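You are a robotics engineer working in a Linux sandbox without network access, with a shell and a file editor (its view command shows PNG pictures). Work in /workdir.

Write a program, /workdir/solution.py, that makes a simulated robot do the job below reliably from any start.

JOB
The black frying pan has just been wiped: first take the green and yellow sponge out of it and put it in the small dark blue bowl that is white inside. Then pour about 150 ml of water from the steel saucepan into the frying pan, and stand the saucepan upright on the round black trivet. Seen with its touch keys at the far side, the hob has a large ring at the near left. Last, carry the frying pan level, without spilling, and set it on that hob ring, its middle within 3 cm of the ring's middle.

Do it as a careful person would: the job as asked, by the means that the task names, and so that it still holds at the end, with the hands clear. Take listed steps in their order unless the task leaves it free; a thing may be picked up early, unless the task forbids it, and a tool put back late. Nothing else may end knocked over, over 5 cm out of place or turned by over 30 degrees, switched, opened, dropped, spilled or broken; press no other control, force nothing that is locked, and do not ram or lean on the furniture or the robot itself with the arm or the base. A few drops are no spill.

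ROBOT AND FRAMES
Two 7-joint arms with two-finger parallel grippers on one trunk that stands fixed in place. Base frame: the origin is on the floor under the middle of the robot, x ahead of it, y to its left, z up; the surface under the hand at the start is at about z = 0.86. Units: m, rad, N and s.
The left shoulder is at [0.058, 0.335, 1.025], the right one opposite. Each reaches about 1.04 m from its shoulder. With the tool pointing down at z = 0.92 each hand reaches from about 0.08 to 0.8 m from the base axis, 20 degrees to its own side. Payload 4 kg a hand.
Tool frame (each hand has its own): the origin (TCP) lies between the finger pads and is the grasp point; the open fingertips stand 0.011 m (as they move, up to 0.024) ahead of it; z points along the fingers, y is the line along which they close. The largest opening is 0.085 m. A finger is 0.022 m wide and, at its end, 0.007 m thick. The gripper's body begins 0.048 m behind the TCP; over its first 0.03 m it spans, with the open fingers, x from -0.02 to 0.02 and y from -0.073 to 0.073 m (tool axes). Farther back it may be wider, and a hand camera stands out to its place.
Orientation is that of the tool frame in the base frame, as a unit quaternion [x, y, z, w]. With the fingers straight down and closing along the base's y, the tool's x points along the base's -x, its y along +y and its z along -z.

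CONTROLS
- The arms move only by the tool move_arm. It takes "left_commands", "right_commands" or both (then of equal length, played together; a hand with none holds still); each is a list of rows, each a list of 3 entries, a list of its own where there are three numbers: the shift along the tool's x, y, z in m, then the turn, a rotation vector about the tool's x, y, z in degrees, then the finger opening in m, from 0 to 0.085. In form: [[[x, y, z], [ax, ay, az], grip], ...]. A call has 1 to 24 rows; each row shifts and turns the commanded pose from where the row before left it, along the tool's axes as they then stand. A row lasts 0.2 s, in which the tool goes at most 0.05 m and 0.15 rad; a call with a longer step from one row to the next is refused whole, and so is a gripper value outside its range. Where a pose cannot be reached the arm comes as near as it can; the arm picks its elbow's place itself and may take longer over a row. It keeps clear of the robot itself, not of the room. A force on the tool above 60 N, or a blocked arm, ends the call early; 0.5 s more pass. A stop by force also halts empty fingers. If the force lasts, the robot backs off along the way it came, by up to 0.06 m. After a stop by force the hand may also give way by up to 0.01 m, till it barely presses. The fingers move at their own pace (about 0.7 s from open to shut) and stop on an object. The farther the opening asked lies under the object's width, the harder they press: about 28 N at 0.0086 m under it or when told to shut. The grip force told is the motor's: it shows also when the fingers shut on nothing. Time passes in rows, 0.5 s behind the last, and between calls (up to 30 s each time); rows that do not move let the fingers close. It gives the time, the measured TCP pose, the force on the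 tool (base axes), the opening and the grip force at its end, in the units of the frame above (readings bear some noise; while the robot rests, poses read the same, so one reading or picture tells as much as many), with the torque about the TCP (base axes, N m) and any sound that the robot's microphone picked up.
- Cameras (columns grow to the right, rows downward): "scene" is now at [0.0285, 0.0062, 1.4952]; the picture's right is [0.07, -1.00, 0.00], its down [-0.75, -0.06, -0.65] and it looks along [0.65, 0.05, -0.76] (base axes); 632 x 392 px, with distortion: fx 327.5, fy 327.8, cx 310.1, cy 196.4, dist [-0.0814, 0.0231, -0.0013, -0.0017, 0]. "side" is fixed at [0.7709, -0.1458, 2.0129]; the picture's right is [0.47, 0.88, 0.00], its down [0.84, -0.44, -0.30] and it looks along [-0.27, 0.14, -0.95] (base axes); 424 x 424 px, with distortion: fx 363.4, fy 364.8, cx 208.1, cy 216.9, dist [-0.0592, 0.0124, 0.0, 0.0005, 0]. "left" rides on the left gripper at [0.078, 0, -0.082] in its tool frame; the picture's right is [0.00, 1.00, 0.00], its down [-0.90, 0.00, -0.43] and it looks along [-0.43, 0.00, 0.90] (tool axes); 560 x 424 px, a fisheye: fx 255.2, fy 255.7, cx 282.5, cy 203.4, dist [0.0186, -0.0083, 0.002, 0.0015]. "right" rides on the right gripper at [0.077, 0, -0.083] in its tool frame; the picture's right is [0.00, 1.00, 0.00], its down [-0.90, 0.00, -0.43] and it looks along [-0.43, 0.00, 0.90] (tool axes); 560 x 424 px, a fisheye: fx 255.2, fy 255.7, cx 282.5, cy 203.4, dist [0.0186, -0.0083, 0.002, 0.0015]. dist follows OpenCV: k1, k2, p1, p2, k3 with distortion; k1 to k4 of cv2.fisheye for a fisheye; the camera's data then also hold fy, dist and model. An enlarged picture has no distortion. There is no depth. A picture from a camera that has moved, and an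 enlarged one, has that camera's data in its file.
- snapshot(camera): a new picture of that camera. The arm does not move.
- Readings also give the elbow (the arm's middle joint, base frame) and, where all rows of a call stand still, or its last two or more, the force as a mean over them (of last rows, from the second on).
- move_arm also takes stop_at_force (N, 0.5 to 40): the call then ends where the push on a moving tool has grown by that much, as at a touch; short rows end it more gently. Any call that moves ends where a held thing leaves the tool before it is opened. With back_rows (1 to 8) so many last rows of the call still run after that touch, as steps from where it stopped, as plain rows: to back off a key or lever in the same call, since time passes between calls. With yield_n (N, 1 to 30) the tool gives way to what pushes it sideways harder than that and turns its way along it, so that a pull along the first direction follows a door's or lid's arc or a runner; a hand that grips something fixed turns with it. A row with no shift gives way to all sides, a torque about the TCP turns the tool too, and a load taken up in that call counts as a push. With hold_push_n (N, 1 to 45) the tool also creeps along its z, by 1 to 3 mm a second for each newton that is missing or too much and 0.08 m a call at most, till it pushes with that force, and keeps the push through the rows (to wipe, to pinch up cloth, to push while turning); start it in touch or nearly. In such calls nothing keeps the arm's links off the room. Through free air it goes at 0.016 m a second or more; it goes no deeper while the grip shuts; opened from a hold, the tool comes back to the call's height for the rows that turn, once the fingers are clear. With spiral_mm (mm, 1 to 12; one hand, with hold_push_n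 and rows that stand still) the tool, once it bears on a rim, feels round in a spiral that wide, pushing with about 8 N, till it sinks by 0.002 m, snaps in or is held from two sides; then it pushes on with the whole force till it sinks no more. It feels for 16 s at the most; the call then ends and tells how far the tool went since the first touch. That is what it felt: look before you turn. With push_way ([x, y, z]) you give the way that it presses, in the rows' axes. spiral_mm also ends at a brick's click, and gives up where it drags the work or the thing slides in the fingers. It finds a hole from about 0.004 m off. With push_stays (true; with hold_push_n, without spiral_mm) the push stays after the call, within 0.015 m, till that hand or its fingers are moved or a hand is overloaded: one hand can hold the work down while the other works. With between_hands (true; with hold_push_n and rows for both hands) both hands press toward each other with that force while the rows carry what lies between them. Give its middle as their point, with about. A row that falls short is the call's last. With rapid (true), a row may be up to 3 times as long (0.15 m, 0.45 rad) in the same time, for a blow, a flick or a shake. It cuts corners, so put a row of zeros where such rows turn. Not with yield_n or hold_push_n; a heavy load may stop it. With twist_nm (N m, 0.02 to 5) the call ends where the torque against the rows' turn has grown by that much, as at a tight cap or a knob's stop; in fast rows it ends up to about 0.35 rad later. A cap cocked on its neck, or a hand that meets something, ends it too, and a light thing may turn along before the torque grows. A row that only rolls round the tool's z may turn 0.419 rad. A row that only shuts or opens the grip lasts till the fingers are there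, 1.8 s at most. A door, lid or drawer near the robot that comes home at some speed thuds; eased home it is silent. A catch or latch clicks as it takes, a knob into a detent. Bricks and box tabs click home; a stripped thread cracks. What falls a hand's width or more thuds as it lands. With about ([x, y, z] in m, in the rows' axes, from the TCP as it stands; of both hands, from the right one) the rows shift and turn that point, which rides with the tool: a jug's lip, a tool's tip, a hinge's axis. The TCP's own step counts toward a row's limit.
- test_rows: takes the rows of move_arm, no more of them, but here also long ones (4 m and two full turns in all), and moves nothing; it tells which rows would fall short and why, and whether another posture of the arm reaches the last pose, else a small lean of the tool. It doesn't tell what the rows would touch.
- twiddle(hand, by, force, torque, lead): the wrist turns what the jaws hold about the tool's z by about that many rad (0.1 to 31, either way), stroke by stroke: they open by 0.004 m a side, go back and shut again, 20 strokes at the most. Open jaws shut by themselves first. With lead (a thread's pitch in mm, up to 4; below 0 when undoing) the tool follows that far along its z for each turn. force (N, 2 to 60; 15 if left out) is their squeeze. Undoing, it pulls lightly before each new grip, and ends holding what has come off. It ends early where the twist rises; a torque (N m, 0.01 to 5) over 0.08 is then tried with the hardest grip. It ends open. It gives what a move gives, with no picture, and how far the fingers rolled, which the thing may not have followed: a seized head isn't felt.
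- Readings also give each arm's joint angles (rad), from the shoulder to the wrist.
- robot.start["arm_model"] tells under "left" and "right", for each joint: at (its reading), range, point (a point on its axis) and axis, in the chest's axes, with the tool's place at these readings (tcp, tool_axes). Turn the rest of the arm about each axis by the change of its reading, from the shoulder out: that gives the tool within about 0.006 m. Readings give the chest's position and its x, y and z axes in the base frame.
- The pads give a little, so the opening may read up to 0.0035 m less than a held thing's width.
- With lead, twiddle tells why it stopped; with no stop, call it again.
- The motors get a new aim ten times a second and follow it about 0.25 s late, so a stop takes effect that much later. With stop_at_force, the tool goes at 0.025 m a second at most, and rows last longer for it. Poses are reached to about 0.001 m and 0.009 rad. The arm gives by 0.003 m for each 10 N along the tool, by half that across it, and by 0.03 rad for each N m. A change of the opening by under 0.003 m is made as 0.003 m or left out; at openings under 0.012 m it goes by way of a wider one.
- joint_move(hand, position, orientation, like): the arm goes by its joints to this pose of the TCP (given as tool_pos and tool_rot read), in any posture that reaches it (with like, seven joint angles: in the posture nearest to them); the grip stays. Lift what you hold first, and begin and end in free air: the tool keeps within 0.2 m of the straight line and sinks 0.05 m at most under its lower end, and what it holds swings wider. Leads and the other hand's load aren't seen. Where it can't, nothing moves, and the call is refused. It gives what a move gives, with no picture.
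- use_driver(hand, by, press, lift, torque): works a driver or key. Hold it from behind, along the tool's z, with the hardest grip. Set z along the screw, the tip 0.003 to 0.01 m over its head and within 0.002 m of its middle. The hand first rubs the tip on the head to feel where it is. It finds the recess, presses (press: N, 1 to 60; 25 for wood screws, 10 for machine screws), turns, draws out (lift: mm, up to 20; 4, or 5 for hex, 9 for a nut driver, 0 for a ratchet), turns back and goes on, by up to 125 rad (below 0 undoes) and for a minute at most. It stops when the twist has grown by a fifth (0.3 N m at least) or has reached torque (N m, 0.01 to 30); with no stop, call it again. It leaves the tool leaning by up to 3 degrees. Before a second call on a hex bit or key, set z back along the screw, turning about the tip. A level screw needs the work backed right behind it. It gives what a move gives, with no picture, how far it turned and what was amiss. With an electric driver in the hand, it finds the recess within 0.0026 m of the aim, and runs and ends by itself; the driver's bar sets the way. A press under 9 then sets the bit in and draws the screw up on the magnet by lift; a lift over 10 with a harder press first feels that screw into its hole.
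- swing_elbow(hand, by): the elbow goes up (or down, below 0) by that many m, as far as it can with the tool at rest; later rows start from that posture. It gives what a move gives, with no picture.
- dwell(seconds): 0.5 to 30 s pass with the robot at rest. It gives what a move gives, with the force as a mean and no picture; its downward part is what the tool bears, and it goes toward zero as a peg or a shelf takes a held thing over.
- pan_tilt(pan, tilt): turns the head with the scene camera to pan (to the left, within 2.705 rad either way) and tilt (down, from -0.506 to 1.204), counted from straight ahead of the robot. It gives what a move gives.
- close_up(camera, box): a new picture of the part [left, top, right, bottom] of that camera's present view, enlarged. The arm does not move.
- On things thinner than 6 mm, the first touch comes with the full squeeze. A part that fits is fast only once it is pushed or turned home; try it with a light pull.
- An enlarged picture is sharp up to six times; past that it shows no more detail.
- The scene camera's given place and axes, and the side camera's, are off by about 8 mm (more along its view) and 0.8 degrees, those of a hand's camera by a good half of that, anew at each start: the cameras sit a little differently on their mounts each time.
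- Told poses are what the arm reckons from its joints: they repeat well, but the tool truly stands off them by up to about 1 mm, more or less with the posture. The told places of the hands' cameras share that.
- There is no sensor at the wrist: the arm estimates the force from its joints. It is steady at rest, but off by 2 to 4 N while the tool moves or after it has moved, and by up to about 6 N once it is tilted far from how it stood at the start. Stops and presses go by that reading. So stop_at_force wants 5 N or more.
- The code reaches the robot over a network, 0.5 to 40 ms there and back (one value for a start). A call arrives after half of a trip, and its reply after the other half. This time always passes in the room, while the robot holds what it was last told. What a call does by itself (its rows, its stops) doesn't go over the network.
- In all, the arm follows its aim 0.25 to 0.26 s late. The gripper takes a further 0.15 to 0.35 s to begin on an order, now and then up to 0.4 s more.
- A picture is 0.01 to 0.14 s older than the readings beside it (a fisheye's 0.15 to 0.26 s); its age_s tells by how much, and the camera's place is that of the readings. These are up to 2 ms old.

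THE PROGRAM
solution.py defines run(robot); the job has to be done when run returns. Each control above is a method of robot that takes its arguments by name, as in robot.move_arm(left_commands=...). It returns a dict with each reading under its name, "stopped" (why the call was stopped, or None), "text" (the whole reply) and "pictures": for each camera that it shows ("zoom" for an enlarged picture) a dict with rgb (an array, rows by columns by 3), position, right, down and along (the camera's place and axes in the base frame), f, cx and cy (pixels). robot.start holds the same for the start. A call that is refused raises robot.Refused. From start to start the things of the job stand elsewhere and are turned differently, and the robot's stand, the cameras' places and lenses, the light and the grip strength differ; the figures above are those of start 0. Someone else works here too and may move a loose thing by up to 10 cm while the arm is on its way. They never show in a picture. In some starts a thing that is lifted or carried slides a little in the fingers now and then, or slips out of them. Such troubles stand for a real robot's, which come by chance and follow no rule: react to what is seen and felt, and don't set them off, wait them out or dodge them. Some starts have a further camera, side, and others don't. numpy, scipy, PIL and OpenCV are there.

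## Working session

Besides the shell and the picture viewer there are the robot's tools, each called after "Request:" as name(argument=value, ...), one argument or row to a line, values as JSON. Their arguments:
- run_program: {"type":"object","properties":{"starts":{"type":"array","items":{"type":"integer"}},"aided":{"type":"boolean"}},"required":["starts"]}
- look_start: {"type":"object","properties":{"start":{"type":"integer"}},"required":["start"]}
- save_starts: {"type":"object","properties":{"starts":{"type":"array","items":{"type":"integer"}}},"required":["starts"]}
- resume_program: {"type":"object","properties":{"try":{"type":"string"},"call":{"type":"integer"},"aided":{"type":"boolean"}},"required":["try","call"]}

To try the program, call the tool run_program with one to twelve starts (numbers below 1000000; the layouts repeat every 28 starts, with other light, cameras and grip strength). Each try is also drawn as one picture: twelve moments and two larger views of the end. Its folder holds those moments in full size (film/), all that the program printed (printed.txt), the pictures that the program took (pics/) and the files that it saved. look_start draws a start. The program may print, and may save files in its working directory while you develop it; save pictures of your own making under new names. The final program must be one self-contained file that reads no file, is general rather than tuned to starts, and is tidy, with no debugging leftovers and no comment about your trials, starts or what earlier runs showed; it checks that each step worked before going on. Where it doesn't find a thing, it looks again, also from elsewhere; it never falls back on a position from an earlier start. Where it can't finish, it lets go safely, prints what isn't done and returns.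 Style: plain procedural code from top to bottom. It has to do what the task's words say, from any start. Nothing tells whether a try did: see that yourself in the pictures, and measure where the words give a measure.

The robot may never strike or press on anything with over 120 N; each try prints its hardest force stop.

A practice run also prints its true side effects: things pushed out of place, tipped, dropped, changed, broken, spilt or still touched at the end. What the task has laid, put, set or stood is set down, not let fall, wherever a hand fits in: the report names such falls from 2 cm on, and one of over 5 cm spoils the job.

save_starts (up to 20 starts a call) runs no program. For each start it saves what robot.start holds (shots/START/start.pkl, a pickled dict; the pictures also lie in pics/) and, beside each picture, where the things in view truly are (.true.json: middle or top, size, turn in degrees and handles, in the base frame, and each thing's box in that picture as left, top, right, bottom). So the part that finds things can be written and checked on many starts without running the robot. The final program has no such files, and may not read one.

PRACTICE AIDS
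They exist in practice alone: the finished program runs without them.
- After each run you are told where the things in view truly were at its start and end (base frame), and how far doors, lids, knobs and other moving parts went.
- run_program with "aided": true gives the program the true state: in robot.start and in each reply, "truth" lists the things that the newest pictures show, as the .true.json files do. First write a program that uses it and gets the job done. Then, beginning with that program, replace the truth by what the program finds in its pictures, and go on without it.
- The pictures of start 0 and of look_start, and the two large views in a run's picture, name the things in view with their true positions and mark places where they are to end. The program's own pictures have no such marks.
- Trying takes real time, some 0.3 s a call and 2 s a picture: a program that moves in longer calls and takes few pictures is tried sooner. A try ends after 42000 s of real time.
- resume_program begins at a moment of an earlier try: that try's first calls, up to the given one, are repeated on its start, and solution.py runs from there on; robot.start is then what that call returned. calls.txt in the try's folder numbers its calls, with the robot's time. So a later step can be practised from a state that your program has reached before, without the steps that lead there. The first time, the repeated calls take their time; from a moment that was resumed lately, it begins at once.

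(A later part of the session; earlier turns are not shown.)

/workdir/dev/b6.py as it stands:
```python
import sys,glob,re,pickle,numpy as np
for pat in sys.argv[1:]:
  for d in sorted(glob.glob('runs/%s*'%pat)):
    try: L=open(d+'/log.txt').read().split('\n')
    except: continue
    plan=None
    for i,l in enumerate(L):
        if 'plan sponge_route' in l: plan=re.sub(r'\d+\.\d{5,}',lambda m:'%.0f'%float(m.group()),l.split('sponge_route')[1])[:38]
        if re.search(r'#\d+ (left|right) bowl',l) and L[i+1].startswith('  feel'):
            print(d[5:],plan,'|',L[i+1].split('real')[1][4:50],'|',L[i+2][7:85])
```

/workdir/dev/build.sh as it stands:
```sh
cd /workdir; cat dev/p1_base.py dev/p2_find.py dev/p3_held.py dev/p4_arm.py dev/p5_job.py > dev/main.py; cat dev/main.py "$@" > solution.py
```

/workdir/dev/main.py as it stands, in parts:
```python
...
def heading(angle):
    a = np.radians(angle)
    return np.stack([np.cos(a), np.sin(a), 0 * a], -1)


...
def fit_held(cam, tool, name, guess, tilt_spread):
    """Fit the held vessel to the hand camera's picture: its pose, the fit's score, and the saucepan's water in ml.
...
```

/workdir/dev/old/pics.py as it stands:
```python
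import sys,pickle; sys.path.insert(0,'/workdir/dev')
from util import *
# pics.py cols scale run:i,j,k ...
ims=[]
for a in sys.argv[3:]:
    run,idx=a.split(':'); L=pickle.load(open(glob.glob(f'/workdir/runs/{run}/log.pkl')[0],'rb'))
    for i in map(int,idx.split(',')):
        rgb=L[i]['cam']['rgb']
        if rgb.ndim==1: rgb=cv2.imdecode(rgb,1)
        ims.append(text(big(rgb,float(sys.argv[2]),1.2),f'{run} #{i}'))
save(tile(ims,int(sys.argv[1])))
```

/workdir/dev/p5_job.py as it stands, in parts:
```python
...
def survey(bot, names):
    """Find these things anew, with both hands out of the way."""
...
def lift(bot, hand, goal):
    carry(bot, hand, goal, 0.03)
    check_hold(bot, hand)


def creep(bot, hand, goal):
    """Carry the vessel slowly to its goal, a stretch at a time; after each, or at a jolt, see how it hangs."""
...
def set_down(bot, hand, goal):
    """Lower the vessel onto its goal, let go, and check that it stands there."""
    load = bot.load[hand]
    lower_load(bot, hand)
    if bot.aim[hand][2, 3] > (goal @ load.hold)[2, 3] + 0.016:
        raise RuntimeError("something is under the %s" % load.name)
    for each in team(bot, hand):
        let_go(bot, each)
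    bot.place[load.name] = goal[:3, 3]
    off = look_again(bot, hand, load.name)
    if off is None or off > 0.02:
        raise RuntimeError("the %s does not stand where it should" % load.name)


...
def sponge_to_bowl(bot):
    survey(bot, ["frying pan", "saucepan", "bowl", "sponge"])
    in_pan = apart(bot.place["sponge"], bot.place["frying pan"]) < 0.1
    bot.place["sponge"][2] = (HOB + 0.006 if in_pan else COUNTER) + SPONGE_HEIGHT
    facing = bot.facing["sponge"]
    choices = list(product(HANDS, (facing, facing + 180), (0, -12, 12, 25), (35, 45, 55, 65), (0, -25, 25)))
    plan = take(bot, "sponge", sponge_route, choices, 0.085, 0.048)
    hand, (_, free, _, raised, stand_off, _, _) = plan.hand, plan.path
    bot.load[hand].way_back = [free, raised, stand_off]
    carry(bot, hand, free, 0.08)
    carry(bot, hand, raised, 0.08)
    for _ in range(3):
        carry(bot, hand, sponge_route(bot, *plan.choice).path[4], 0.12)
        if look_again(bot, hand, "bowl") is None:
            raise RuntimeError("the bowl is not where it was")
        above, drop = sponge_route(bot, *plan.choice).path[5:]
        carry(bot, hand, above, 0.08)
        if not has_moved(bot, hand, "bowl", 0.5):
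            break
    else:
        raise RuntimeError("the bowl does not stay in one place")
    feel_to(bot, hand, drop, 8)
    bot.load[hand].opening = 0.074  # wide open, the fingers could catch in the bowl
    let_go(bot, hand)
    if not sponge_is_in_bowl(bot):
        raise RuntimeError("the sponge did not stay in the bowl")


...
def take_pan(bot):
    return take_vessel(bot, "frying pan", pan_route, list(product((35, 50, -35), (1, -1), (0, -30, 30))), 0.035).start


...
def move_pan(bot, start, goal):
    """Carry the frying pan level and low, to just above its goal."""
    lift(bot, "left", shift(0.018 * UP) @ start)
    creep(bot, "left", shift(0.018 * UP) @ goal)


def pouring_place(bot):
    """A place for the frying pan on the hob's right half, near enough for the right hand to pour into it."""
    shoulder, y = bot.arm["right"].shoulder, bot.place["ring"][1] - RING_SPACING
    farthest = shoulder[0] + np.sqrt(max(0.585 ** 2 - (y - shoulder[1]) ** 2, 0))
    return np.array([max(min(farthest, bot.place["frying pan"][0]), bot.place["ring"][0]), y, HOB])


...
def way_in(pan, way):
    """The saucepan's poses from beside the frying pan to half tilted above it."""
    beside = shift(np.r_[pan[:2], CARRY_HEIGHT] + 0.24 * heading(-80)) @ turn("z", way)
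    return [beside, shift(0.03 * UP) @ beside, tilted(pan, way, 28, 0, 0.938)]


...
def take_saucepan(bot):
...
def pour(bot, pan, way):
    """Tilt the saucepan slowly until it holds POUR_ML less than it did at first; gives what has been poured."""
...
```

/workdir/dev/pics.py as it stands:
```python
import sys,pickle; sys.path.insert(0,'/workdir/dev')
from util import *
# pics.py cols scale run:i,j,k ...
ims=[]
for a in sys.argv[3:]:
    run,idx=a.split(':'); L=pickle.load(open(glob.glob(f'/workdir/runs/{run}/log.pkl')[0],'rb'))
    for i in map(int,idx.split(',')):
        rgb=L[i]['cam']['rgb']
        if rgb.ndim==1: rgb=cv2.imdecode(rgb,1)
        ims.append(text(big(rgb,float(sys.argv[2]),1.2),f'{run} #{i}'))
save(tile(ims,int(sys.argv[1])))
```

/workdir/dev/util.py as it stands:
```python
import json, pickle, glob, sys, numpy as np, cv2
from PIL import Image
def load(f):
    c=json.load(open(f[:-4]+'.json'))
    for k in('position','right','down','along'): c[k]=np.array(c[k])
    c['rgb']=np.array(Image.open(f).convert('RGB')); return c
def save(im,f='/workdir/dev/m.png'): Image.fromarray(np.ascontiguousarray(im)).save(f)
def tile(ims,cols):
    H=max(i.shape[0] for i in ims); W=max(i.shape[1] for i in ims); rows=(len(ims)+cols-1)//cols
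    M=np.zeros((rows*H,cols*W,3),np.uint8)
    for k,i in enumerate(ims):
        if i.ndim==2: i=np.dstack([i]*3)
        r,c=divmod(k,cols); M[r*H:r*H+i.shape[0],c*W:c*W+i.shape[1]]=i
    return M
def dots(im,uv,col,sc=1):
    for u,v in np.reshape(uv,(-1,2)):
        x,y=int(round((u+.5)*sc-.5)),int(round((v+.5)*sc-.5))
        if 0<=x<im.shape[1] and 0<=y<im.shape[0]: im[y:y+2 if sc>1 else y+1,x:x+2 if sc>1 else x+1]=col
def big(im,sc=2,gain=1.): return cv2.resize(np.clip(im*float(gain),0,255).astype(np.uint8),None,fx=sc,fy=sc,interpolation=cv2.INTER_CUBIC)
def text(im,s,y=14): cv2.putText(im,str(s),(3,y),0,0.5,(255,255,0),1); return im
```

```bash
cd /workdir; head -22 runs/027_start147/log.txt | cut -c1-200; python3 dev/pics.py 3 0.8 027_start147:2,3,4 027_start146:2,3,4; python3 dev/b6.py 027; sed -n 1,26p runs/027_start147/calls.txt
```

```text
  #0 scene frying pan [('0.83', [58, 27]), ('0.48', [86, -8])] NOTRUTH
     handle 69.0 None
  #0 scene saucepan [('0.86', [-6, 24]), ('0.79', [50, -267])] NOTRUTH
     handle 267.0 None
  #0 scene bowl [('0.84', [368, -326]), ('0.41', [49, 32])] NOTRUTH
  #0 scene sponge (array([53., 26.]), 90)
  plan sponge_route (('right', 270.0, 0, 55, 0), 0.0, [0.5, 0.8, -0.0, 0.5, 0.0, 1.8, -2.1]) 0.3s
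  #1 right sponge (array([-13.,  -7.]), 90)
  plan sponge_route (('right', 270.0, 0, 55, 0), 0.0, [0.5, 0.8, 0.0, 0.5, -0.0, 1.8, -2.1]) 0.0s
  #2 right sponge (array([ 2., -1.]), 90)
  feel t 32.0 real 41 False left 0.5 mm [[-0.7, 0.6, 1.9]] 
  grip 0.048 0.0495 6.4 [0.529, 1.016, 0.03, 0.688, -0.024, 1.436, -2.086] [-0.6, 0.1, 2.9]
  #3 right bowl [('0.64', [-4, -8]), ('0.33', [53, 87])] NOTRUTH
  #4 right bowl [('0.48', [11, -8]), ('0.33', [13, 18])] NOTRUTH
  feel t 51.0 real 131 False left 2.6 mm [[0.3, -2.2, -0.7]] 
  grip 0.074 0.0744 0.0 [-0.052, 1.066, -0.133, 0.862, 0.33, 0.265, -0.236] [-0.1, -2.4, -0.6]
  #6 scene ring [('0.88', [-137, 327]), ('0.11', [89, 318])] NOTRUTH
  #6 scene trivet [('0.53', [-178, -264]), ('0.18', [9, -255])] NOTRUTH
  #7 right trivet [('0.54', [6, -13]), ('0.22', [-33, 29])] NOTRUTH
  #8 left ring [('0.97', [-10, -3]), ('0.24', [-42, 48])] NOTRUTH
  #9 scene frying pan [('0.83', [58, 27]), ('0.40', [-136, 331])] NOTRUTH
     handle 69.0 None
027_start140  (('left', 270.0, 12, 65, 0), 0.37, [0 |  False left 0.6 mm [[-0.4, 1.4, 2.9]]  | 0.074 0.0744 0.1 [0.216, 1.077, -0.061, 1.002, -0.319, -0.075, 0.374] [-0.5, 1
027_start141  (('left', 270.0, 12, 65, 0), 0.37, [0 |  False left 0.3 mm [[-0.5, -1.5, 0.4]]  | 0.074 0.0749 0.0 [0.396, 1.206, 0.045, 0.696, -0.311, 0.103, 0.278] [-0.5, -1.
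027_start142  (('right', 270.0, -12, 45, 0), 0.37,  |  False left 2.5 mm [[0.7, 2.3, 2.9]]  | 0.074 0.0748 0.0 [-0.049, 0.932, -0.175, 1.028, 0.309, 0.414, -0.208] [0.7, 2.
027_start143  (('right', 90.0, 12, 65, 0), 0.37, [0 |  False left 1.7 mm [[-0.2, -1.4, -2.4]]  | 0.074 0.0748 0.1 [0.241, 1.038, -0.124, 1.098, -0.33, -0.14, 0.421] [0.2, -1.1
027_start144  (('right', 270.0, -12, 45, 0), 0.37,  |  False left 1.8 mm [[1.9, -0.1, 1.1]]  | 0.074 0.0745 0.0 [-0.115, 0.71, -0.079, 1.482, 0.239, 0.171, -0.201] [1.8, -0.
027_start145  (('right', 90.0, 12, 65, 0), 0.37, [0 |  False left 4.0 mm [[2.3, 0.2, -0.6]]  | 0.074 0.0741 0.1 [-0.386, 0.824, -0.368, 1.707, -0.286, -0.518, 0.476] [2.4, 0
027_start146  (('right', 90.0, 12, 65, 0), 0.37, [0 |  False left 2.4 mm [[1.3, 0.6, -1.6]]  | 0.074 0.0745 0.1 [0.155, 1.133, -0.023, 0.866, -0.332, 0.009, 0.354] [0.8, 0.2
027_start147  (('right', 270.0, 0, 55, 0), 0.0, [0. |  False left 2.6 mm [[0.3, -2.2, -0.7]]  | 0.074 0.0744 0.0 [-0.052, 1.066, -0.133, 0.862, 0.33, 0.265, -0.236] [-0.1, -2
027_start148  (('right', 90.0, 12, 65, 0), 0.37, [0 |  False left 0.5 mm [[-0.9, -0.3, 3.0]]  | 0.074 0.0745 0.1 [0.297, 1.086, -0.072, 0.984, -0.342, -0.068, 0.394] [-0.8, -
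027_start149  (('right', 273, -12, 45, 0), 0.37, [0 |  False left 2.2 mm [[-1.0, -0.7, 0.6]]  | 0.074 0.0744 0.0 [0.087, 1.021, -0.227, 0.841, 0.328, 0.518, -0.176] [-1.0, -0
027_start150  (('right', 270.0, 0, 55, 0), 0.0, [0. |  False left 2.5 mm [[-0.3, -1.5, 2.4]]  | 0.074 0.0744 0.1 [0.012, 1.072, -0.171, 0.859, 0.349, 0.271, -0.222] [-0.5, -1
027_start151  (('right', 270.0, -12, 45, 0), 0.37,  |  False left 2.9 mm [[2.0, -0.7, -1.7]]  | 0.074 0.0749 0.1 [-0.122, 1.025, -0.19, 0.838, 0.258, 0.51, -0.131] [1.6, -0.7
1 7.8 s joint_move
2 15.8 s joint_move
3 16.9 s pan_tilt
4 16.9 s snapshot
5 26.9 s joint_move
6 26.9 s snapshot
7 29.2 s move_arm
8 29.3 s snapshot
9 32.0 s move_arm
10 34.2 s move_arm
11 35.9 s move_arm
12 37.9 s move_arm
13 43.2 s move_arm
14 43.2 s snapshot
15 46.9 s move_arm
16 46.9 s snapshot
17 51.0 s move_arm
18 52.5 s move_arm
19 54.7 s move_arm
20 56.4 s move_arm
21 60.2 s joint_move
22 61.2 s pan_tilt
23 61.2 s snapshot
24 62.2 s pan_tilt
25 62.3 s snapshot
26 67.2 s joint_move
```

View /workdir/dev/m.png

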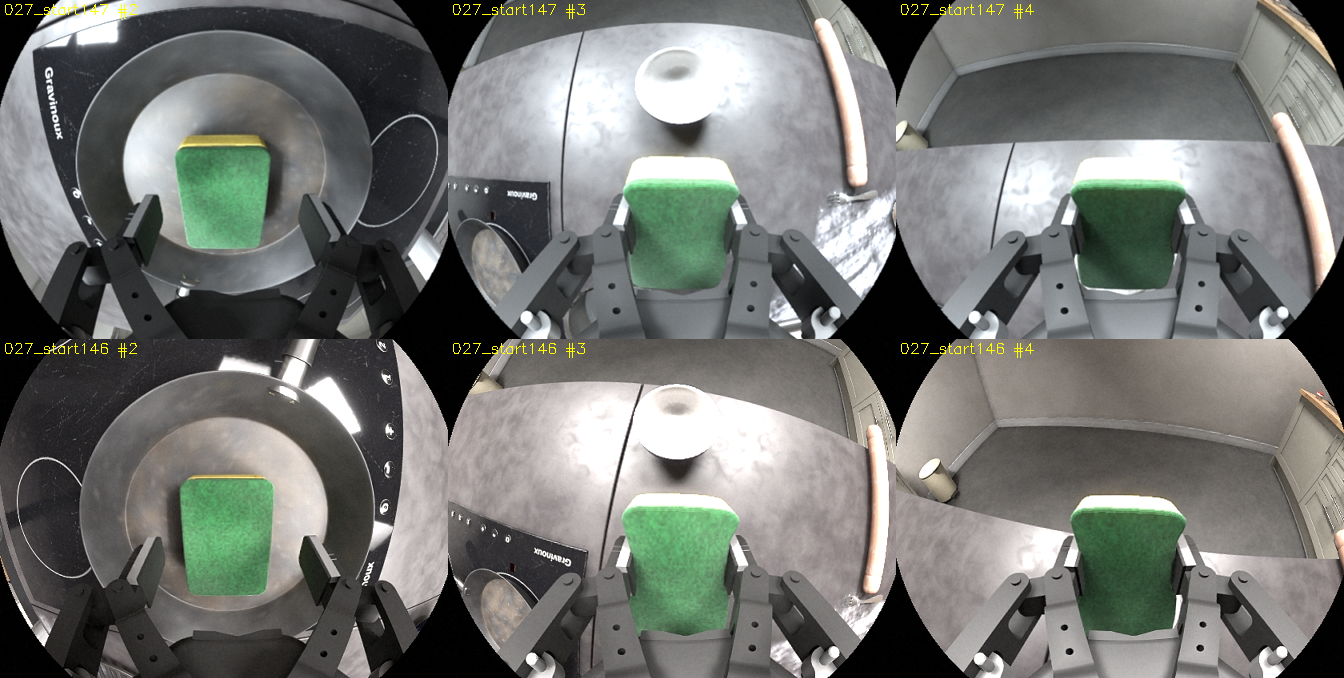

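```bash
cd /workdir; cat > dev/e17.py <<'E'


def run(robot):
    bot = SimpleNamespace(robot=robot, now=robot.start)
    def show(label):
        r = robot.snapshot(camera="right")
        print(label, r["time_s"], r["right_tool_pos"], r["right_width"], r["right_grasp_force"], [(t["centre"], t.get("top_z")) for t in r["truth"] if t["name"] == "sponge"])
    def go(label, rows, **k):
        bot.now = robot.move_arm(right_commands=rows, **k); show(label)
    z = [0, 0, 0]
    show("start")
    go("open", [[z, z, 0.074]] * 3)
    for i in range(3):
        go("back", [[[0, 0, -0.01], z, 0.074]] * 2)
E
sh dev/build.sh dev/e17.py
```

```text
(no output)
```

Request:
resume_program(
  try="027_start147",
  call=17,
  aided=true,
)

```text
start 147: the program crashed; ended at 51 s after 1 calls; force stops 0; side effects: sponge is still touched; picture: runs/028_start147/film.png
truly, at the start (base frame, m): sponge middle [0.646, 0.024, 0.886]; navy flowered bowl middle [0.963, -0.33, 0.89], turned 71.0 degrees; saucepan middle [0.64, -0.353, 0.909], turned -90.0 degrees; frying pan middle [0.671, 0.095, 0.903], turned 70.0 degrees; trivet top [0.423, -0.274, 0.878], turned 8.0 degrees; hob back right ring top [0.448, 0.32, 0.866], turned 90.0 degrees; trivet middle [0.423, -0.274, 0.869], turned 8.0 degrees
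truly, at the end (base frame, m): sponge middle [0.97, -0.334, 0.92]; navy flowered bowl middle [0.963, -0.33, 0.89], turned 71.0 degrees; saucepan middle [0.64, -0.353, 0.909], turned -90.0 degrees; frying pan middle [0.671, 0.095, 0.903], turned 70.0 degrees; trivet top [0.423, -0.274, 0.878], turned 8.0 degrees; hob back right ring top [0.448, 0.32, 0.866], turned 90.0 degrees; rolling pin middle [1.0, -0.65, 0.881], turned -180.0 degrees; fork middle [0.8, -0.665, 0.866], turned 90.0 degrees
Traceback (most recent call last):
  File "solution.py", line 1057, in run
    show("start")
    ~~~~^^^^^^^^^
  File "solution.py", line 1053, in show
    print(label, r["time_s"], r["right_tool_pos"], r["right_width"], r["right_grasp_force"], [(t["centre"], t.get("top_z")) for t in r["truth"] if t["name"] == "sponge"])
                 ~^^^^^^^^^^
KeyError: 'time_s'
```

```bash
cd /workdir; sed -i 's/print(label, r\["time_s"\], r\["right_tool_pos"\], r\["right_width"\], r\["right_grasp_force"\]/n = bot.now; print(label, n["time_s"], n["right_tool_pos"], n["right_width"], n["right_grasp_force"]/' dev/e17.py; sh dev/build.sh dev/e17.py
```

```text
(no output)
```

Request:
resume_program(
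  try="027_start147",
  call=17,
  aided=true,
)

```text
start 147: the program ran to its end; ended at 55 s after 9 calls; force stops 0; side effects: none; picture: runs/029_start147/film.png
truly, at the start (base frame, m): sponge middle [0.646, 0.024, 0.886]; navy flowered bowl middle [0.963, -0.33, 0.89], turned 71.0 degrees; saucepan middle [0.64, -0.353, 0.909], turned -90.0 degrees; frying pan middle [0.671, 0.095, 0.903], turned 70.0 degrees; trivet top [0.423, -0.274, 0.878], turned 8.0 degrees; hob back right ring top [0.448, 0.32, 0.866], turned 90.0 degrees; trivet middle [0.423, -0.274, 0.869], turned 8.0 degrees
truly, at the end (base frame, m): sponge middle [0.974, -0.329, 0.914]; navy flowered bowl middle [0.963, -0.33, 0.89], turned 71.0 degrees; saucepan middle [0.64, -0.353, 0.909], turned -90.0 degrees; frying pan middle [0.671, 0.095, 0.903], turned 70.0 degrees; trivet top [0.423, -0.274, 0.878], turned 8.0 degrees; hob back right ring top [0.448, 0.32, 0.866], turned 90.0 degrees; rolling pin middle [1.0, -0.65, 0.881], turned -180.0 degrees; fork middle [0.8, -0.665, 0.866], turned 90.0 degrees; hob power key middle [0.814, 0.042, 0.866], slid to -0.0 (shut 0.0, open 0.002); hob minus key middle [0.814, 0.082, 0.866], slid to -0.0 (shut 0.0, open 0.002)
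truly, parts that move: hob power key slides from 0 (shut) to 2 (open) mm: -0 at the start, -0 to -0 on the way, -0 at the end; hob minus key slides from 0 (shut) to 2 (open) mm: -0 at the start, -0 to -0 on the way, -0 at the end
start 51.0 [0.9745, -0.3347, 0.9437] 0.0492 6.0 [([0.97, -0.334, 0.92], 0.968)]
open 52.6 [0.9753, -0.3347, 0.9439] 0.0744 0.0 [([0.976, -0.331, 0.915], 0.959)]
back 53.5 [0.9581, -0.3343, 0.9557] 0.0744 0.1 [([0.974, -0.329, 0.914], 0.957)]
back 54.5 [0.9419, -0.335, 0.9664] 0.0744 0.1 [([0.974, -0.329, 0.914], 0.957)]
back 55.4 [0.9255, -0.3339, 0.9787] 0.0744 0.0 [([0.974, -0.329, 0.914], 0.957)]
```

```bash
cd /workdir; cat > dev/e18.py <<'E'


def run(robot):
    r = robot.snapshot(camera="right"); n = robot.start
    print(n["time_s"], n["right_tool_pos"], n["right_width"], n["right_grasp_force"], [(t["centre"], t.get("top_z")) for t in r["truth"] if t["name"] == "sponge"])
E
sh dev/build.sh dev/e18.py
```

```text
(no output)
```

Request:
resume_program(
  try="027_start147",
  call=19,
  aided=true,
)

```text
start 147: the program ran to its end; ended at 55 s after 1 calls; force stops 0; side effects: sponge is still touched; picture: runs/030_start147/film.png
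truly, at the start (base frame, m): sponge middle [0.646, 0.024, 0.886]; navy flowered bowl middle [0.963, -0.33, 0.89], turned 71.0 degrees; saucepan middle [0.64, -0.353, 0.909], turned -90.0 degrees; frying pan middle [0.671, 0.095, 0.903], turned 70.0 degrees; trivet top [0.423, -0.274, 0.878], turned 8.0 degrees; hob back right ring top [0.448, 0.32, 0.866], turned 90.0 degrees; trivet middle [0.423, -0.274, 0.869], turned 8.0 degrees
truly, at the end (base frame, m): sponge middle [0.947, -0.33, 0.942]; navy flowered bowl middle [0.963, -0.33, 0.89], turned 71.0 degrees; saucepan middle [0.64, -0.353, 0.909], turned -90.0 degrees; frying pan middle [0.671, 0.095, 0.903], turned 70.0 degrees; trivet top [0.423, -0.274, 0.878], turned 8.0 degrees; hob back right ring top [0.448, 0.32, 0.866], turned 90.0 degrees; rolling pin middle [1.0, -0.65, 0.881], turned -180.0 degrees; fork middle [0.8, -0.665, 0.866], turned 90.0 degrees; hob power key middle [0.814, 0.042, 0.866], slid to -0.0 (shut 0.0, open 0.002); hob minus key middle [0.814, 0.082, 0.866], slid to -0.0 (shut 0.0, open 0.002)
truly, parts that move: hob power key slides from 0 (shut) to 2 (open) mm: -0 at the start, -0 to -0 on the way, -0 at the end; hob minus key slides from 0 (shut) to 2 (open) mm: -0 at the start, -0 to -0 on the way, -0 at the end
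54.7 [0.9254, -0.3344, 0.9777] 0.0744 0.2 [([0.947, -0.33, 0.942], 0.991)]
```

View /workdir/runs/027_start147/film.png

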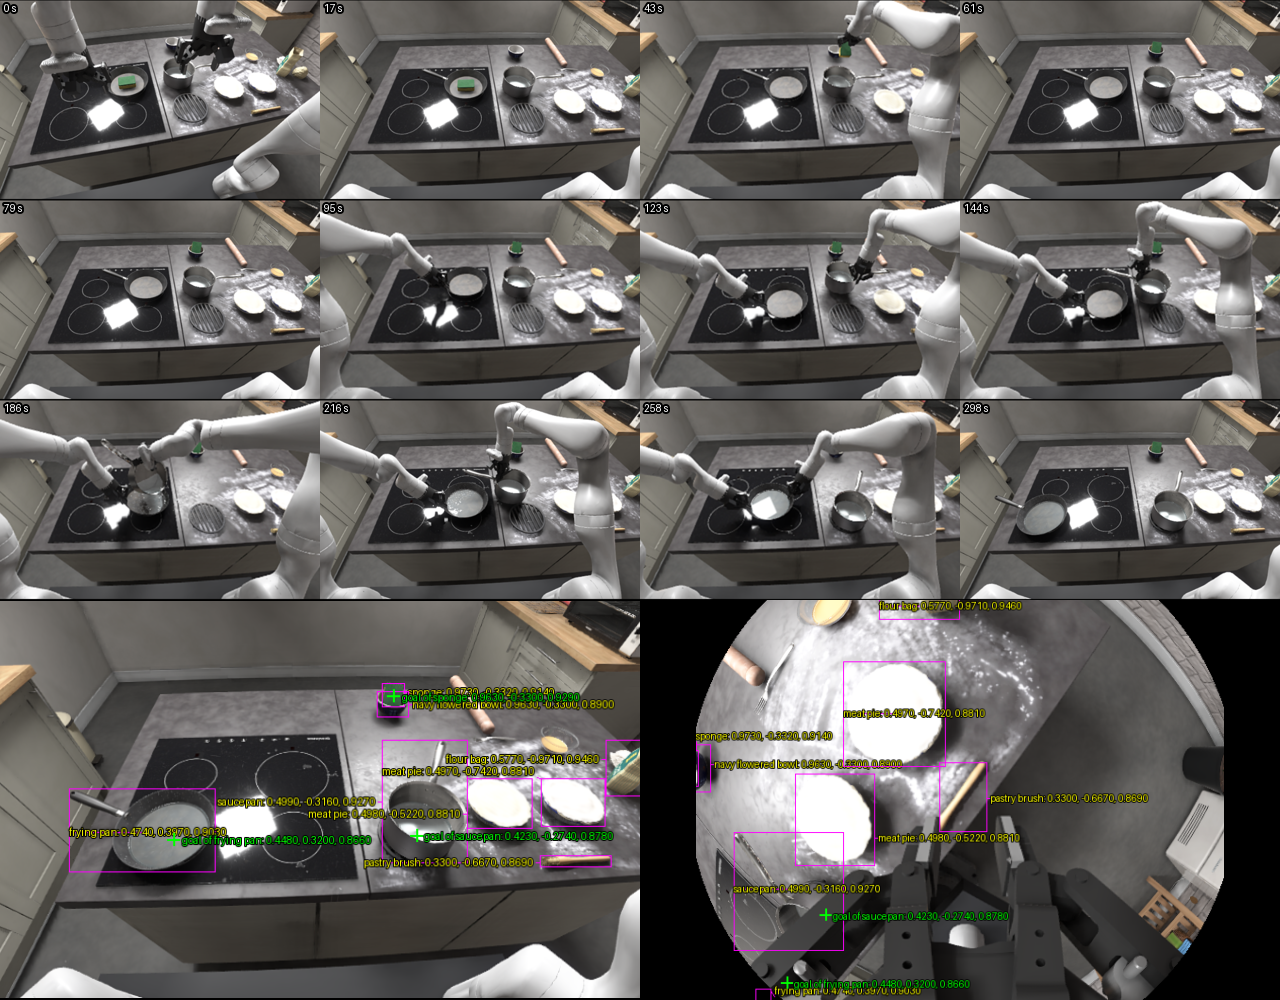

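```bash
cd /workdir; python3 - <<'E'
p='dev/p5_job.py'; s=open(p).read()
s=s.replace('''    bot.load[hand].opening = 0.074  # wide open, the fingers could catch in the bowl
''','')
open(p,'w').write(s)
E
for s in 140 145 141; do echo == $s; grep -E "held frying|helping|Poured|grip|While|\], \[.*\]\] |left frying" runs/027_start$s/log.txt | tail -n +8 | grep -v "scene\|right sauce\|left ring\|right trivet"| sed -E 's/true None foot None //; s/ ml [0-9]+ brim.*//; s/\[[-0-9., ]{40,}\]//' | cut -c1-130; done
```

```text
== 140
  #14 t 98 held frying pan score 0.55 sag 0.1 0.0 z 34 tilt 0.1 w 0.0025 fz -4.4
  #15 t 103 held frying pan score 0.56 sag 0.1 0.0 z 34 tilt 0.1 w 0.0025 fz -4.6
  grip 0.0 0.004 28.6  [-1.7, 2.4, 0.7]
  #23 t 147 held frying pan score 0.57 sag 0.0 0.1 z 34 tilt 8.9 w 0.0025 fz -4.2
Poured 142 ml.
  grip 0.04 0.04 0.1  [-0.3, -2.2, -0.5]
  plan helping_route ((180, 1), 0.0, [0.2, 0.5, -0.0, 1.3, -0.6, 1.4, 0.2]) 0.0s
  grip 0.0 0.0025 27.0  [-3.2, 1.8, 1.6]
  #34 t 253 held frying pan score 0.50 sag -0.0 0.2 z 34 tilt 0.2 w 0.0025 fz -4.4
  feel t 257.9 real 4673 False left 2.9 mm [[-0.8, 1.0, -1.3], [-0.9, -3.9, -4.7]] 
  #35 t 259 held frying pan score 0.53 sag 0.2 -0.0 z 35 tilt 0.2 w 0.0025 fz -4.7
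  feel t 263.8 real 4685 False left 2.8 mm [[-1.2, 1.2, -2.5], [-0.9, -4.9, -3.5]] 
  #36 t 265 held frying pan score 0.52 sag 0.0 0.3 z 34 tilt 0.3 w 0.0025 fz -3.6
  feel t 269.5 real 4698 False left 4.1 mm [[-1.3, 2.5, -3.2], [0.6, -6.6, -2.9]] 
  #37 t 270 held frying pan score 0.51 sag 0.2 -0.1 z 35 tilt 0.2 w 0.0025 fz -3.8
  feel t 275.4 real 4711 False left 4.5 mm [[-0.5, 3.4, -2.9], [-0.6, -6.0, -3.0]] 
  #38 t 276 held frying pan score 0.49 sag 0.3 0.1 z 35 tilt 0.3 w 0.0025 fz -3.2
  feel t 279.0 real 4719 True left 31.7 mm [[-1.4, 2.1, -0.1], [-1.5, -3.7, -2.5]] stopped in row 8 (left hand): the force on the 
  grip 0.03 0.0301 0.1  [-1.0, -1.9, 1.1]
  grip 0.035 0.0347 0.0  [-0.1, -0.8, -0.1]
  #39 left frying pan [('0.59', [11, 15]), ('0.24', [-16, 20])] NOTRUTH
== 145
  #19 t 134 held frying pan score 0.60 sag -0.0 -0.0 z 34 tilt 9.0 w 0.0037 fz -6.3
Poured 144 ml.
While standing the saucepan on the trivet: the saucepan has slid too far in the fingers.
  grip 0.04 0.04 0.0  [0.4, -0.5, -0.6]
  grip 0.035 0.0347 0.2  [0.6, 1.0, 0.5]
  grip 0.0 0.0056 19.8  [-1.0, -2.1, 1.3]
  grip 0.04 0.04 0.0  [0.4, 0.9, 1.7]
  #38 left frying pan [('0.58', [9, 5]), ('0.23', [47, -7])] NOTRUTH
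  #39 left frying pan [('0.47', [4, -12]), ('0.17', [-54, 13])] NOTRUTH
  grip 0.0 0.0028 17.4  [-1.3, -0.3, 2.5]
  #40 t 302 held frying pan score 0.53 sag -0.2 0.2 z 31 tilt 0.2 w 0.0028 fz 2.5
  plan helping_route ((160, 1), 0.5, [-0.0, 0.5, -0.0, 1.3, -0.6, 1.4, 0.1]) 0.0s
  grip 0.0 0.0031 16.5  [2.4, 1.7, 2.7]
  #41 t 315 held frying pan score 0.50 sag 0.4 0.2 z 38 tilt 0.5 w 0.0028 fz -4.0
  feel t 319.6 real 7235 False left 3.2 mm [[1.5, 3.3, -3.6], [-2.1, -3.5, -3.7]] 
  #42 t 321 held frying pan score 0.49 sag 0.5 0.1 z 38 tilt 0.5 w 0.0028 fz -3.9
  feel t 325.2 real 7416 False left 4.1 mm [[1.8, 3.9, -5.0], [0.7, -3.0, -1.8]] 
  #43 t 326 held frying pan score 0.49 sag 0.3 0.3 z 35 tilt 0.4 w 0.0028 fz -1.8
  feel t 330.8 real 7570 False left 3.7 mm [[2.1, 3.8, -4.7], [-0.5, -4.4, -4.2]] 
  #44 t 332 held frying pan score 0.48 sag 0.4 0.2 z 35 tilt 0.4 w 0.0028 fz -4.2
  feel t 336.4 real 7750 False left 4.3 mm [[1.8, 4.0, -4.6], [0.7, -4.6, -1.7]] 
  #45 t 337 held frying pan score 0.45 sag 0.5 0.3 z 35 tilt 0.6 w 0.0028 fz -1.5
  feel t 342.0 real 7933 False left 4.5 mm [[0.9, 4.3, -3.6], [1.6, -1.6, -3.7]] 
  #46 t 343 held frying pan score 0.45 sag 0.5 0.3 z 35 tilt 0.6 w 0.0028 fz -3.7
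  feel t 345.2 real 8032 True left 31.0 mm [[3.1, 3.1, -2.6], [-0.3, -1.5, 0.4]] stopped in row 5 (left hand): the force on the to
  grip 0.03 0.0301 0.1  [2.5, -0.1, -0.4]
  grip 0.035 0.0347 0.1  [-0.4, 1.2, -1.2]
  #47 left frying pan [('0.70', [12, 10]), ('0.25', [-18, 13])] NOTRUTH
== 141
  #14 t 96 held frying pan score 0.57 sag 0.1 0.0 z 32 tilt 0.1 w 0.0038 fz -5.2
  #15 t 101 held frying pan score 0.61 sag 0.0 0.1 z 33 tilt 0.1 w 0.0038 fz -6.0
  grip 0.0 0.0045 20.6  [1.8, 2.6, 0.8]
  #24 t 148 held frying pan score 0.62 sag 0.0 0.2 z 32 tilt 8.8 w 0.0038 fz -5.4
Poured 147 ml.
  grip 0.04 0.04 0.0  [-0.6, -0.7, 0.1]
  plan helping_route ((180, 1), 0.0, [0.2, 0.5, -0.0, 1.3, -0.6, 1.4, 0.2]) 0.0s
  grip 0.0 0.0038 19.7  [-1.1, 1.7, 1.3]
  #35 t 258 held frying pan score 0.54 sag -0.0 0.3 z 32 tilt 0.3 w 0.0038 fz -4.9
  feel t 262.4 real 4749 False left 0.9 mm [[0.9, 0.8, -2.2], [-0.2, -1.3, -3.3]] 
  #36 t 263 held frying pan score 0.55 sag 0.1 0.4 z 32 tilt 0.4 w 0.0038 fz -3.6
  feel t 268.3 real 4763 False left 1.7 mm [[-0.1, 0.8, -3.0], [0.5, -0.9, -3.3]] 
  #37 t 269 held frying pan score 0.52 sag -0.0 0.4 z 32 tilt 0.4 w 0.0038 fz -3.3
  feel t 274.2 real 4775 False left 1.6 mm [[-0.9, 1.3, -4.3], [1.0, -2.3, -2.1]] 
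  #38 t 275 held frying pan score 0.51 sag 0.1 0.5 z 31 tilt 0.5 w 0.0038 fz -3.2
  feel t 280.1 real 4787 False left 1.9 mm [[-1.4, 1.3, -4.3], [0.0, -2.4, -2.9]] 
  #39 t 281 held frying pan score 0.47 sag -0.1 0.4 z 30 tilt 0.4 w 0.0038 fz -2.6
  feel t 283.4 real 4795 True left 31.1 mm [[0.9, 1.7, -3.2], [-0.3, -1.6, -2.9]] stopped in row 6 (left hand): the force on the t
  grip 0.03 0.0301 0.0  [0.4, 1.7, 1.6]
  grip 0.035 0.0349 0.1  [0.4, -0.4, -0.6]
  #40 left frying pan [('0.63', [0, 3]), ('0.17', [32, -66])] NOTRUTH
```

```bash
cd /workdir; python3 dev/pics.py 3 0.8 027_start140:15,23,34,38,39 027_start145:40,41,45,47
```

```text
(no output)
```

View /workdir/dev/m.png

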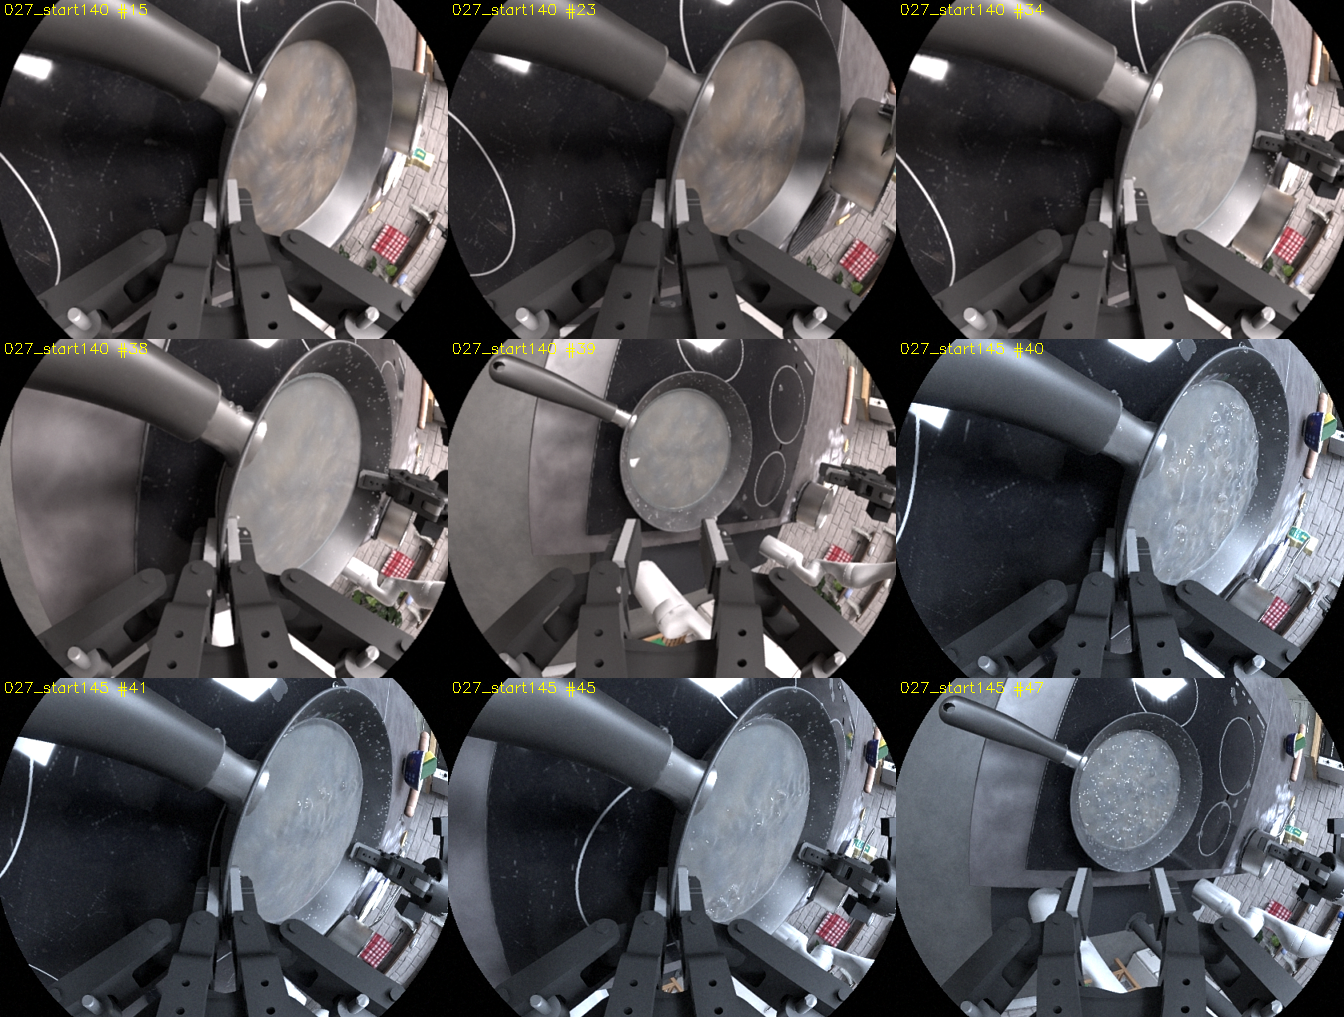

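```bash
cd /workdir; cat > dev/t19.py <<'E'
import sys,glob,pickle,numpy as np
sys.path.insert(0,'dev')
from main import *
from multiprocessing import Pool
def one(d):
    L=pickle.load(open(d+'/log.pkl','rb')); out=[]; prev={}
    for e in L:
        for c in e['calls']:
            if c[0]=='held' and prev.get(e['camera'])!='held':
                _,name,tool,guess,hold=c
                seen=fit_held(e['cam'],tool,name,guess,0.006)[0]
                est=np.linalg.solve(guess,seen)[:3,3]
                t=[t for t in e['truth'] or [] if t['name']==name]
                tr=''
                if t:
                    p=np.array(t[0]['centre'])-{'frying pan':.0745,'saucepan':.083}[name]*heading(t[0]['yaw'])
                    tr=np.round(1000*np.linalg.solve(guess,np.r_[p,1])[:2])
                out.append('%s est %s true %s'%(name[:3],np.round(1000*est),tr))
            prev[e['camera']]=c[0]
    return d[5:]+' '+' | '.join(out)
for l in Pool(4).map(one,sorted(glob.glob('runs/02[347]_*'))): print(l)
E
sh dev/build.sh; python3 dev/t19.py
```

```text
023_start111 fry est [-3. 17. -9.] true [-1.  7.]
023_start113 fry est [2. 1. 3.] true [ 2. -0.]
023_start115 fry est [ 8.  6. -2.] true [-0.  1.]
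023_start117 fry est [ 1. -2.  2.] true [-2. -2.] | fry est [ 2. -1.  1.] true [-0. -0.]
023_start119 fry est [ -4.  -7. -12.] true [-0. -5.]
024_start122 fry est [-3.  8. -8.] true [-2.  2.] | sau est [-4. -1. -5.] true [ 3. -2.]
024_start127 fry est [ 3. -4.  3.] true [ 1. -1.] | sau est [0. 1. 4.] true [ 0. -1.]
024_start128 fry est [ 3. -1.  3.] true [ 1. -1.] | sau est [-0. -1. -5.] true [ 1. -1.]
024_start130 fry est [-8.  2. -6.] true [2. 0.] | fry est [-5.  5. -4.] true [1. 2.] | sau est [ 0.  1. -7.] true [ 1. -2.]
024_start132 fry est [-2. 13. -5.] true [3. 2.] | sau est [-2.  3.  5.] true [3. 0.]
024_start134 fry est [ 1.  1. -9.] true [-0. -1.] | sau est [-0.  0.  5.] true [2. 1.]
027_start140 fry est [  4. -13.   3.] true  | sau est [-4. -2.  1.] true 
027_start141 fry est [5. 2. 2.] true  | sau est [-3.  2. -5.] true 
027_start142 fry est [-0.  0. -4.] true  | sau est [0. 0. 6.] true 
027_start143 fry est [-1. -8. -2.] true  | sau est [-3.  1. -6.] true 
027_start144 fry est [-4. -5. -9.] true  | sau est [-1. -2.  7.] true  | fry est [ 1.  2. -9.] true  | sau est [-1. -2.  6.] true 
027_start145 fry est [ 4. -7.  3.] true  | sau est [1. 2. 2.] true  | sau est [ 1. -1.  1.] true  | fry est [  2. -10.   4.] true 
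027_start146 fry est [ 1. -2.  1.] true  | sau est [ 2. -2.  1.] true 
027_start147 fry est [ -1.  -0. -10.] true  | sau est [-1. -2. -1.] true 
027_start148 fry est [ 2. -2.  0.] true  | sau est [ 0. -1.  7.] true 
027_start149 fry est [ 1. -7. -9.] true  | sau est [-7. -4.  2.] true 
027_start150 fry est [ 4. -5.  3.] true  | sau est [-3. -2.  1.] true 
027_start151 fry est [-1.  1. -1.] true  | sau est [-2. -2.  5.] true 
```

```bash
cd /workdir; sed -i 's/if off is None or off > 0.02:/if off is None or off > 0.025:/' dev/p5_job.py; cat > dev/e19.py <<'E'


# ======== calibration: the same pour with the frying pan taken away, so that the report gives the true amount
def pour_water(bot):
    survey(bot, ["frying pan", "saucepan"])
    level, place = take_pan(bot), pouring_place(bot)
    goal = bot.load["left"].plan.goal
    move_pan(bot, level, goal)
    set_down(bot, "left", goal)
    bot.place["frying pan"] = place
    pan, way = place, take_saucepan(bot)
    beside, raised, ready = way_in(pan, way)
    creep(bot, "right", beside)
    lift(bot, "right", raised)
    bot.load["right"].way_back = [beside, raised, ready]
    print("Poured %.0f ml, kept %.0f." % (pour(bot, pan, way), bot.keep_ml))
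    raise KeyError("end of calibration")
E
sh dev/build.sh dev/hook.py dev/e19.py; for s in 140 141 142 143 146 147 148 149 150 151; do echo $s $(grep "held saucepan" runs/027_start$s/log.txt | sed -E 's/.*tilt ([0-9]+)\..* ml ([0-9]+).*/\1:\2/' | tr '\n' ' '); done
```

```text
140 0:539 2:451 1:473 0:466 1:464 0:491 28:448 35:449 28:306 0:300 1:290 0:301
141 0:599 0:390 0:351 0:389 0:400 0:396 0:365 28:371 39:371 28:223 0:194 0:191 0:204
142 0:317 0:326 1:318 0:326 0:333 0:340 27:347 40:331 27:201 0:185 0:167 0:178
143 0:332 0:327 0:365 0:339 0:352 0:355 28:369 39:348 29:218 0:170 0:191 0:199 0:167 0:191
146 0:430 0:436 1:420 1:432 0:466 0:455 28:437 36:445 27:283 0:274 0:263 0:282
147 0:434 1:462 1:449 1:447 0:472 0:475 29:443 35:455 28:296 1:276 0:268
148 0:373 1:376 0:365 0:364 0:373 27:368 40:353 28:214 0:216 0:202 0:215 0:229
149 0:523 0:379 1:409 0:412 0:419 0:425 26:397 38:396 29:246 0:220 1:189 1:251
150 0:372 1:344 0:386 0:350 0:351 1:373 0:389 29:378 38:379 28:230 0:192 0:182 0:203
151 0:431 0:427 0:421 0:438 0:437 0:443 27:405 37:469 28:244 0:228 0:258 0:234
```

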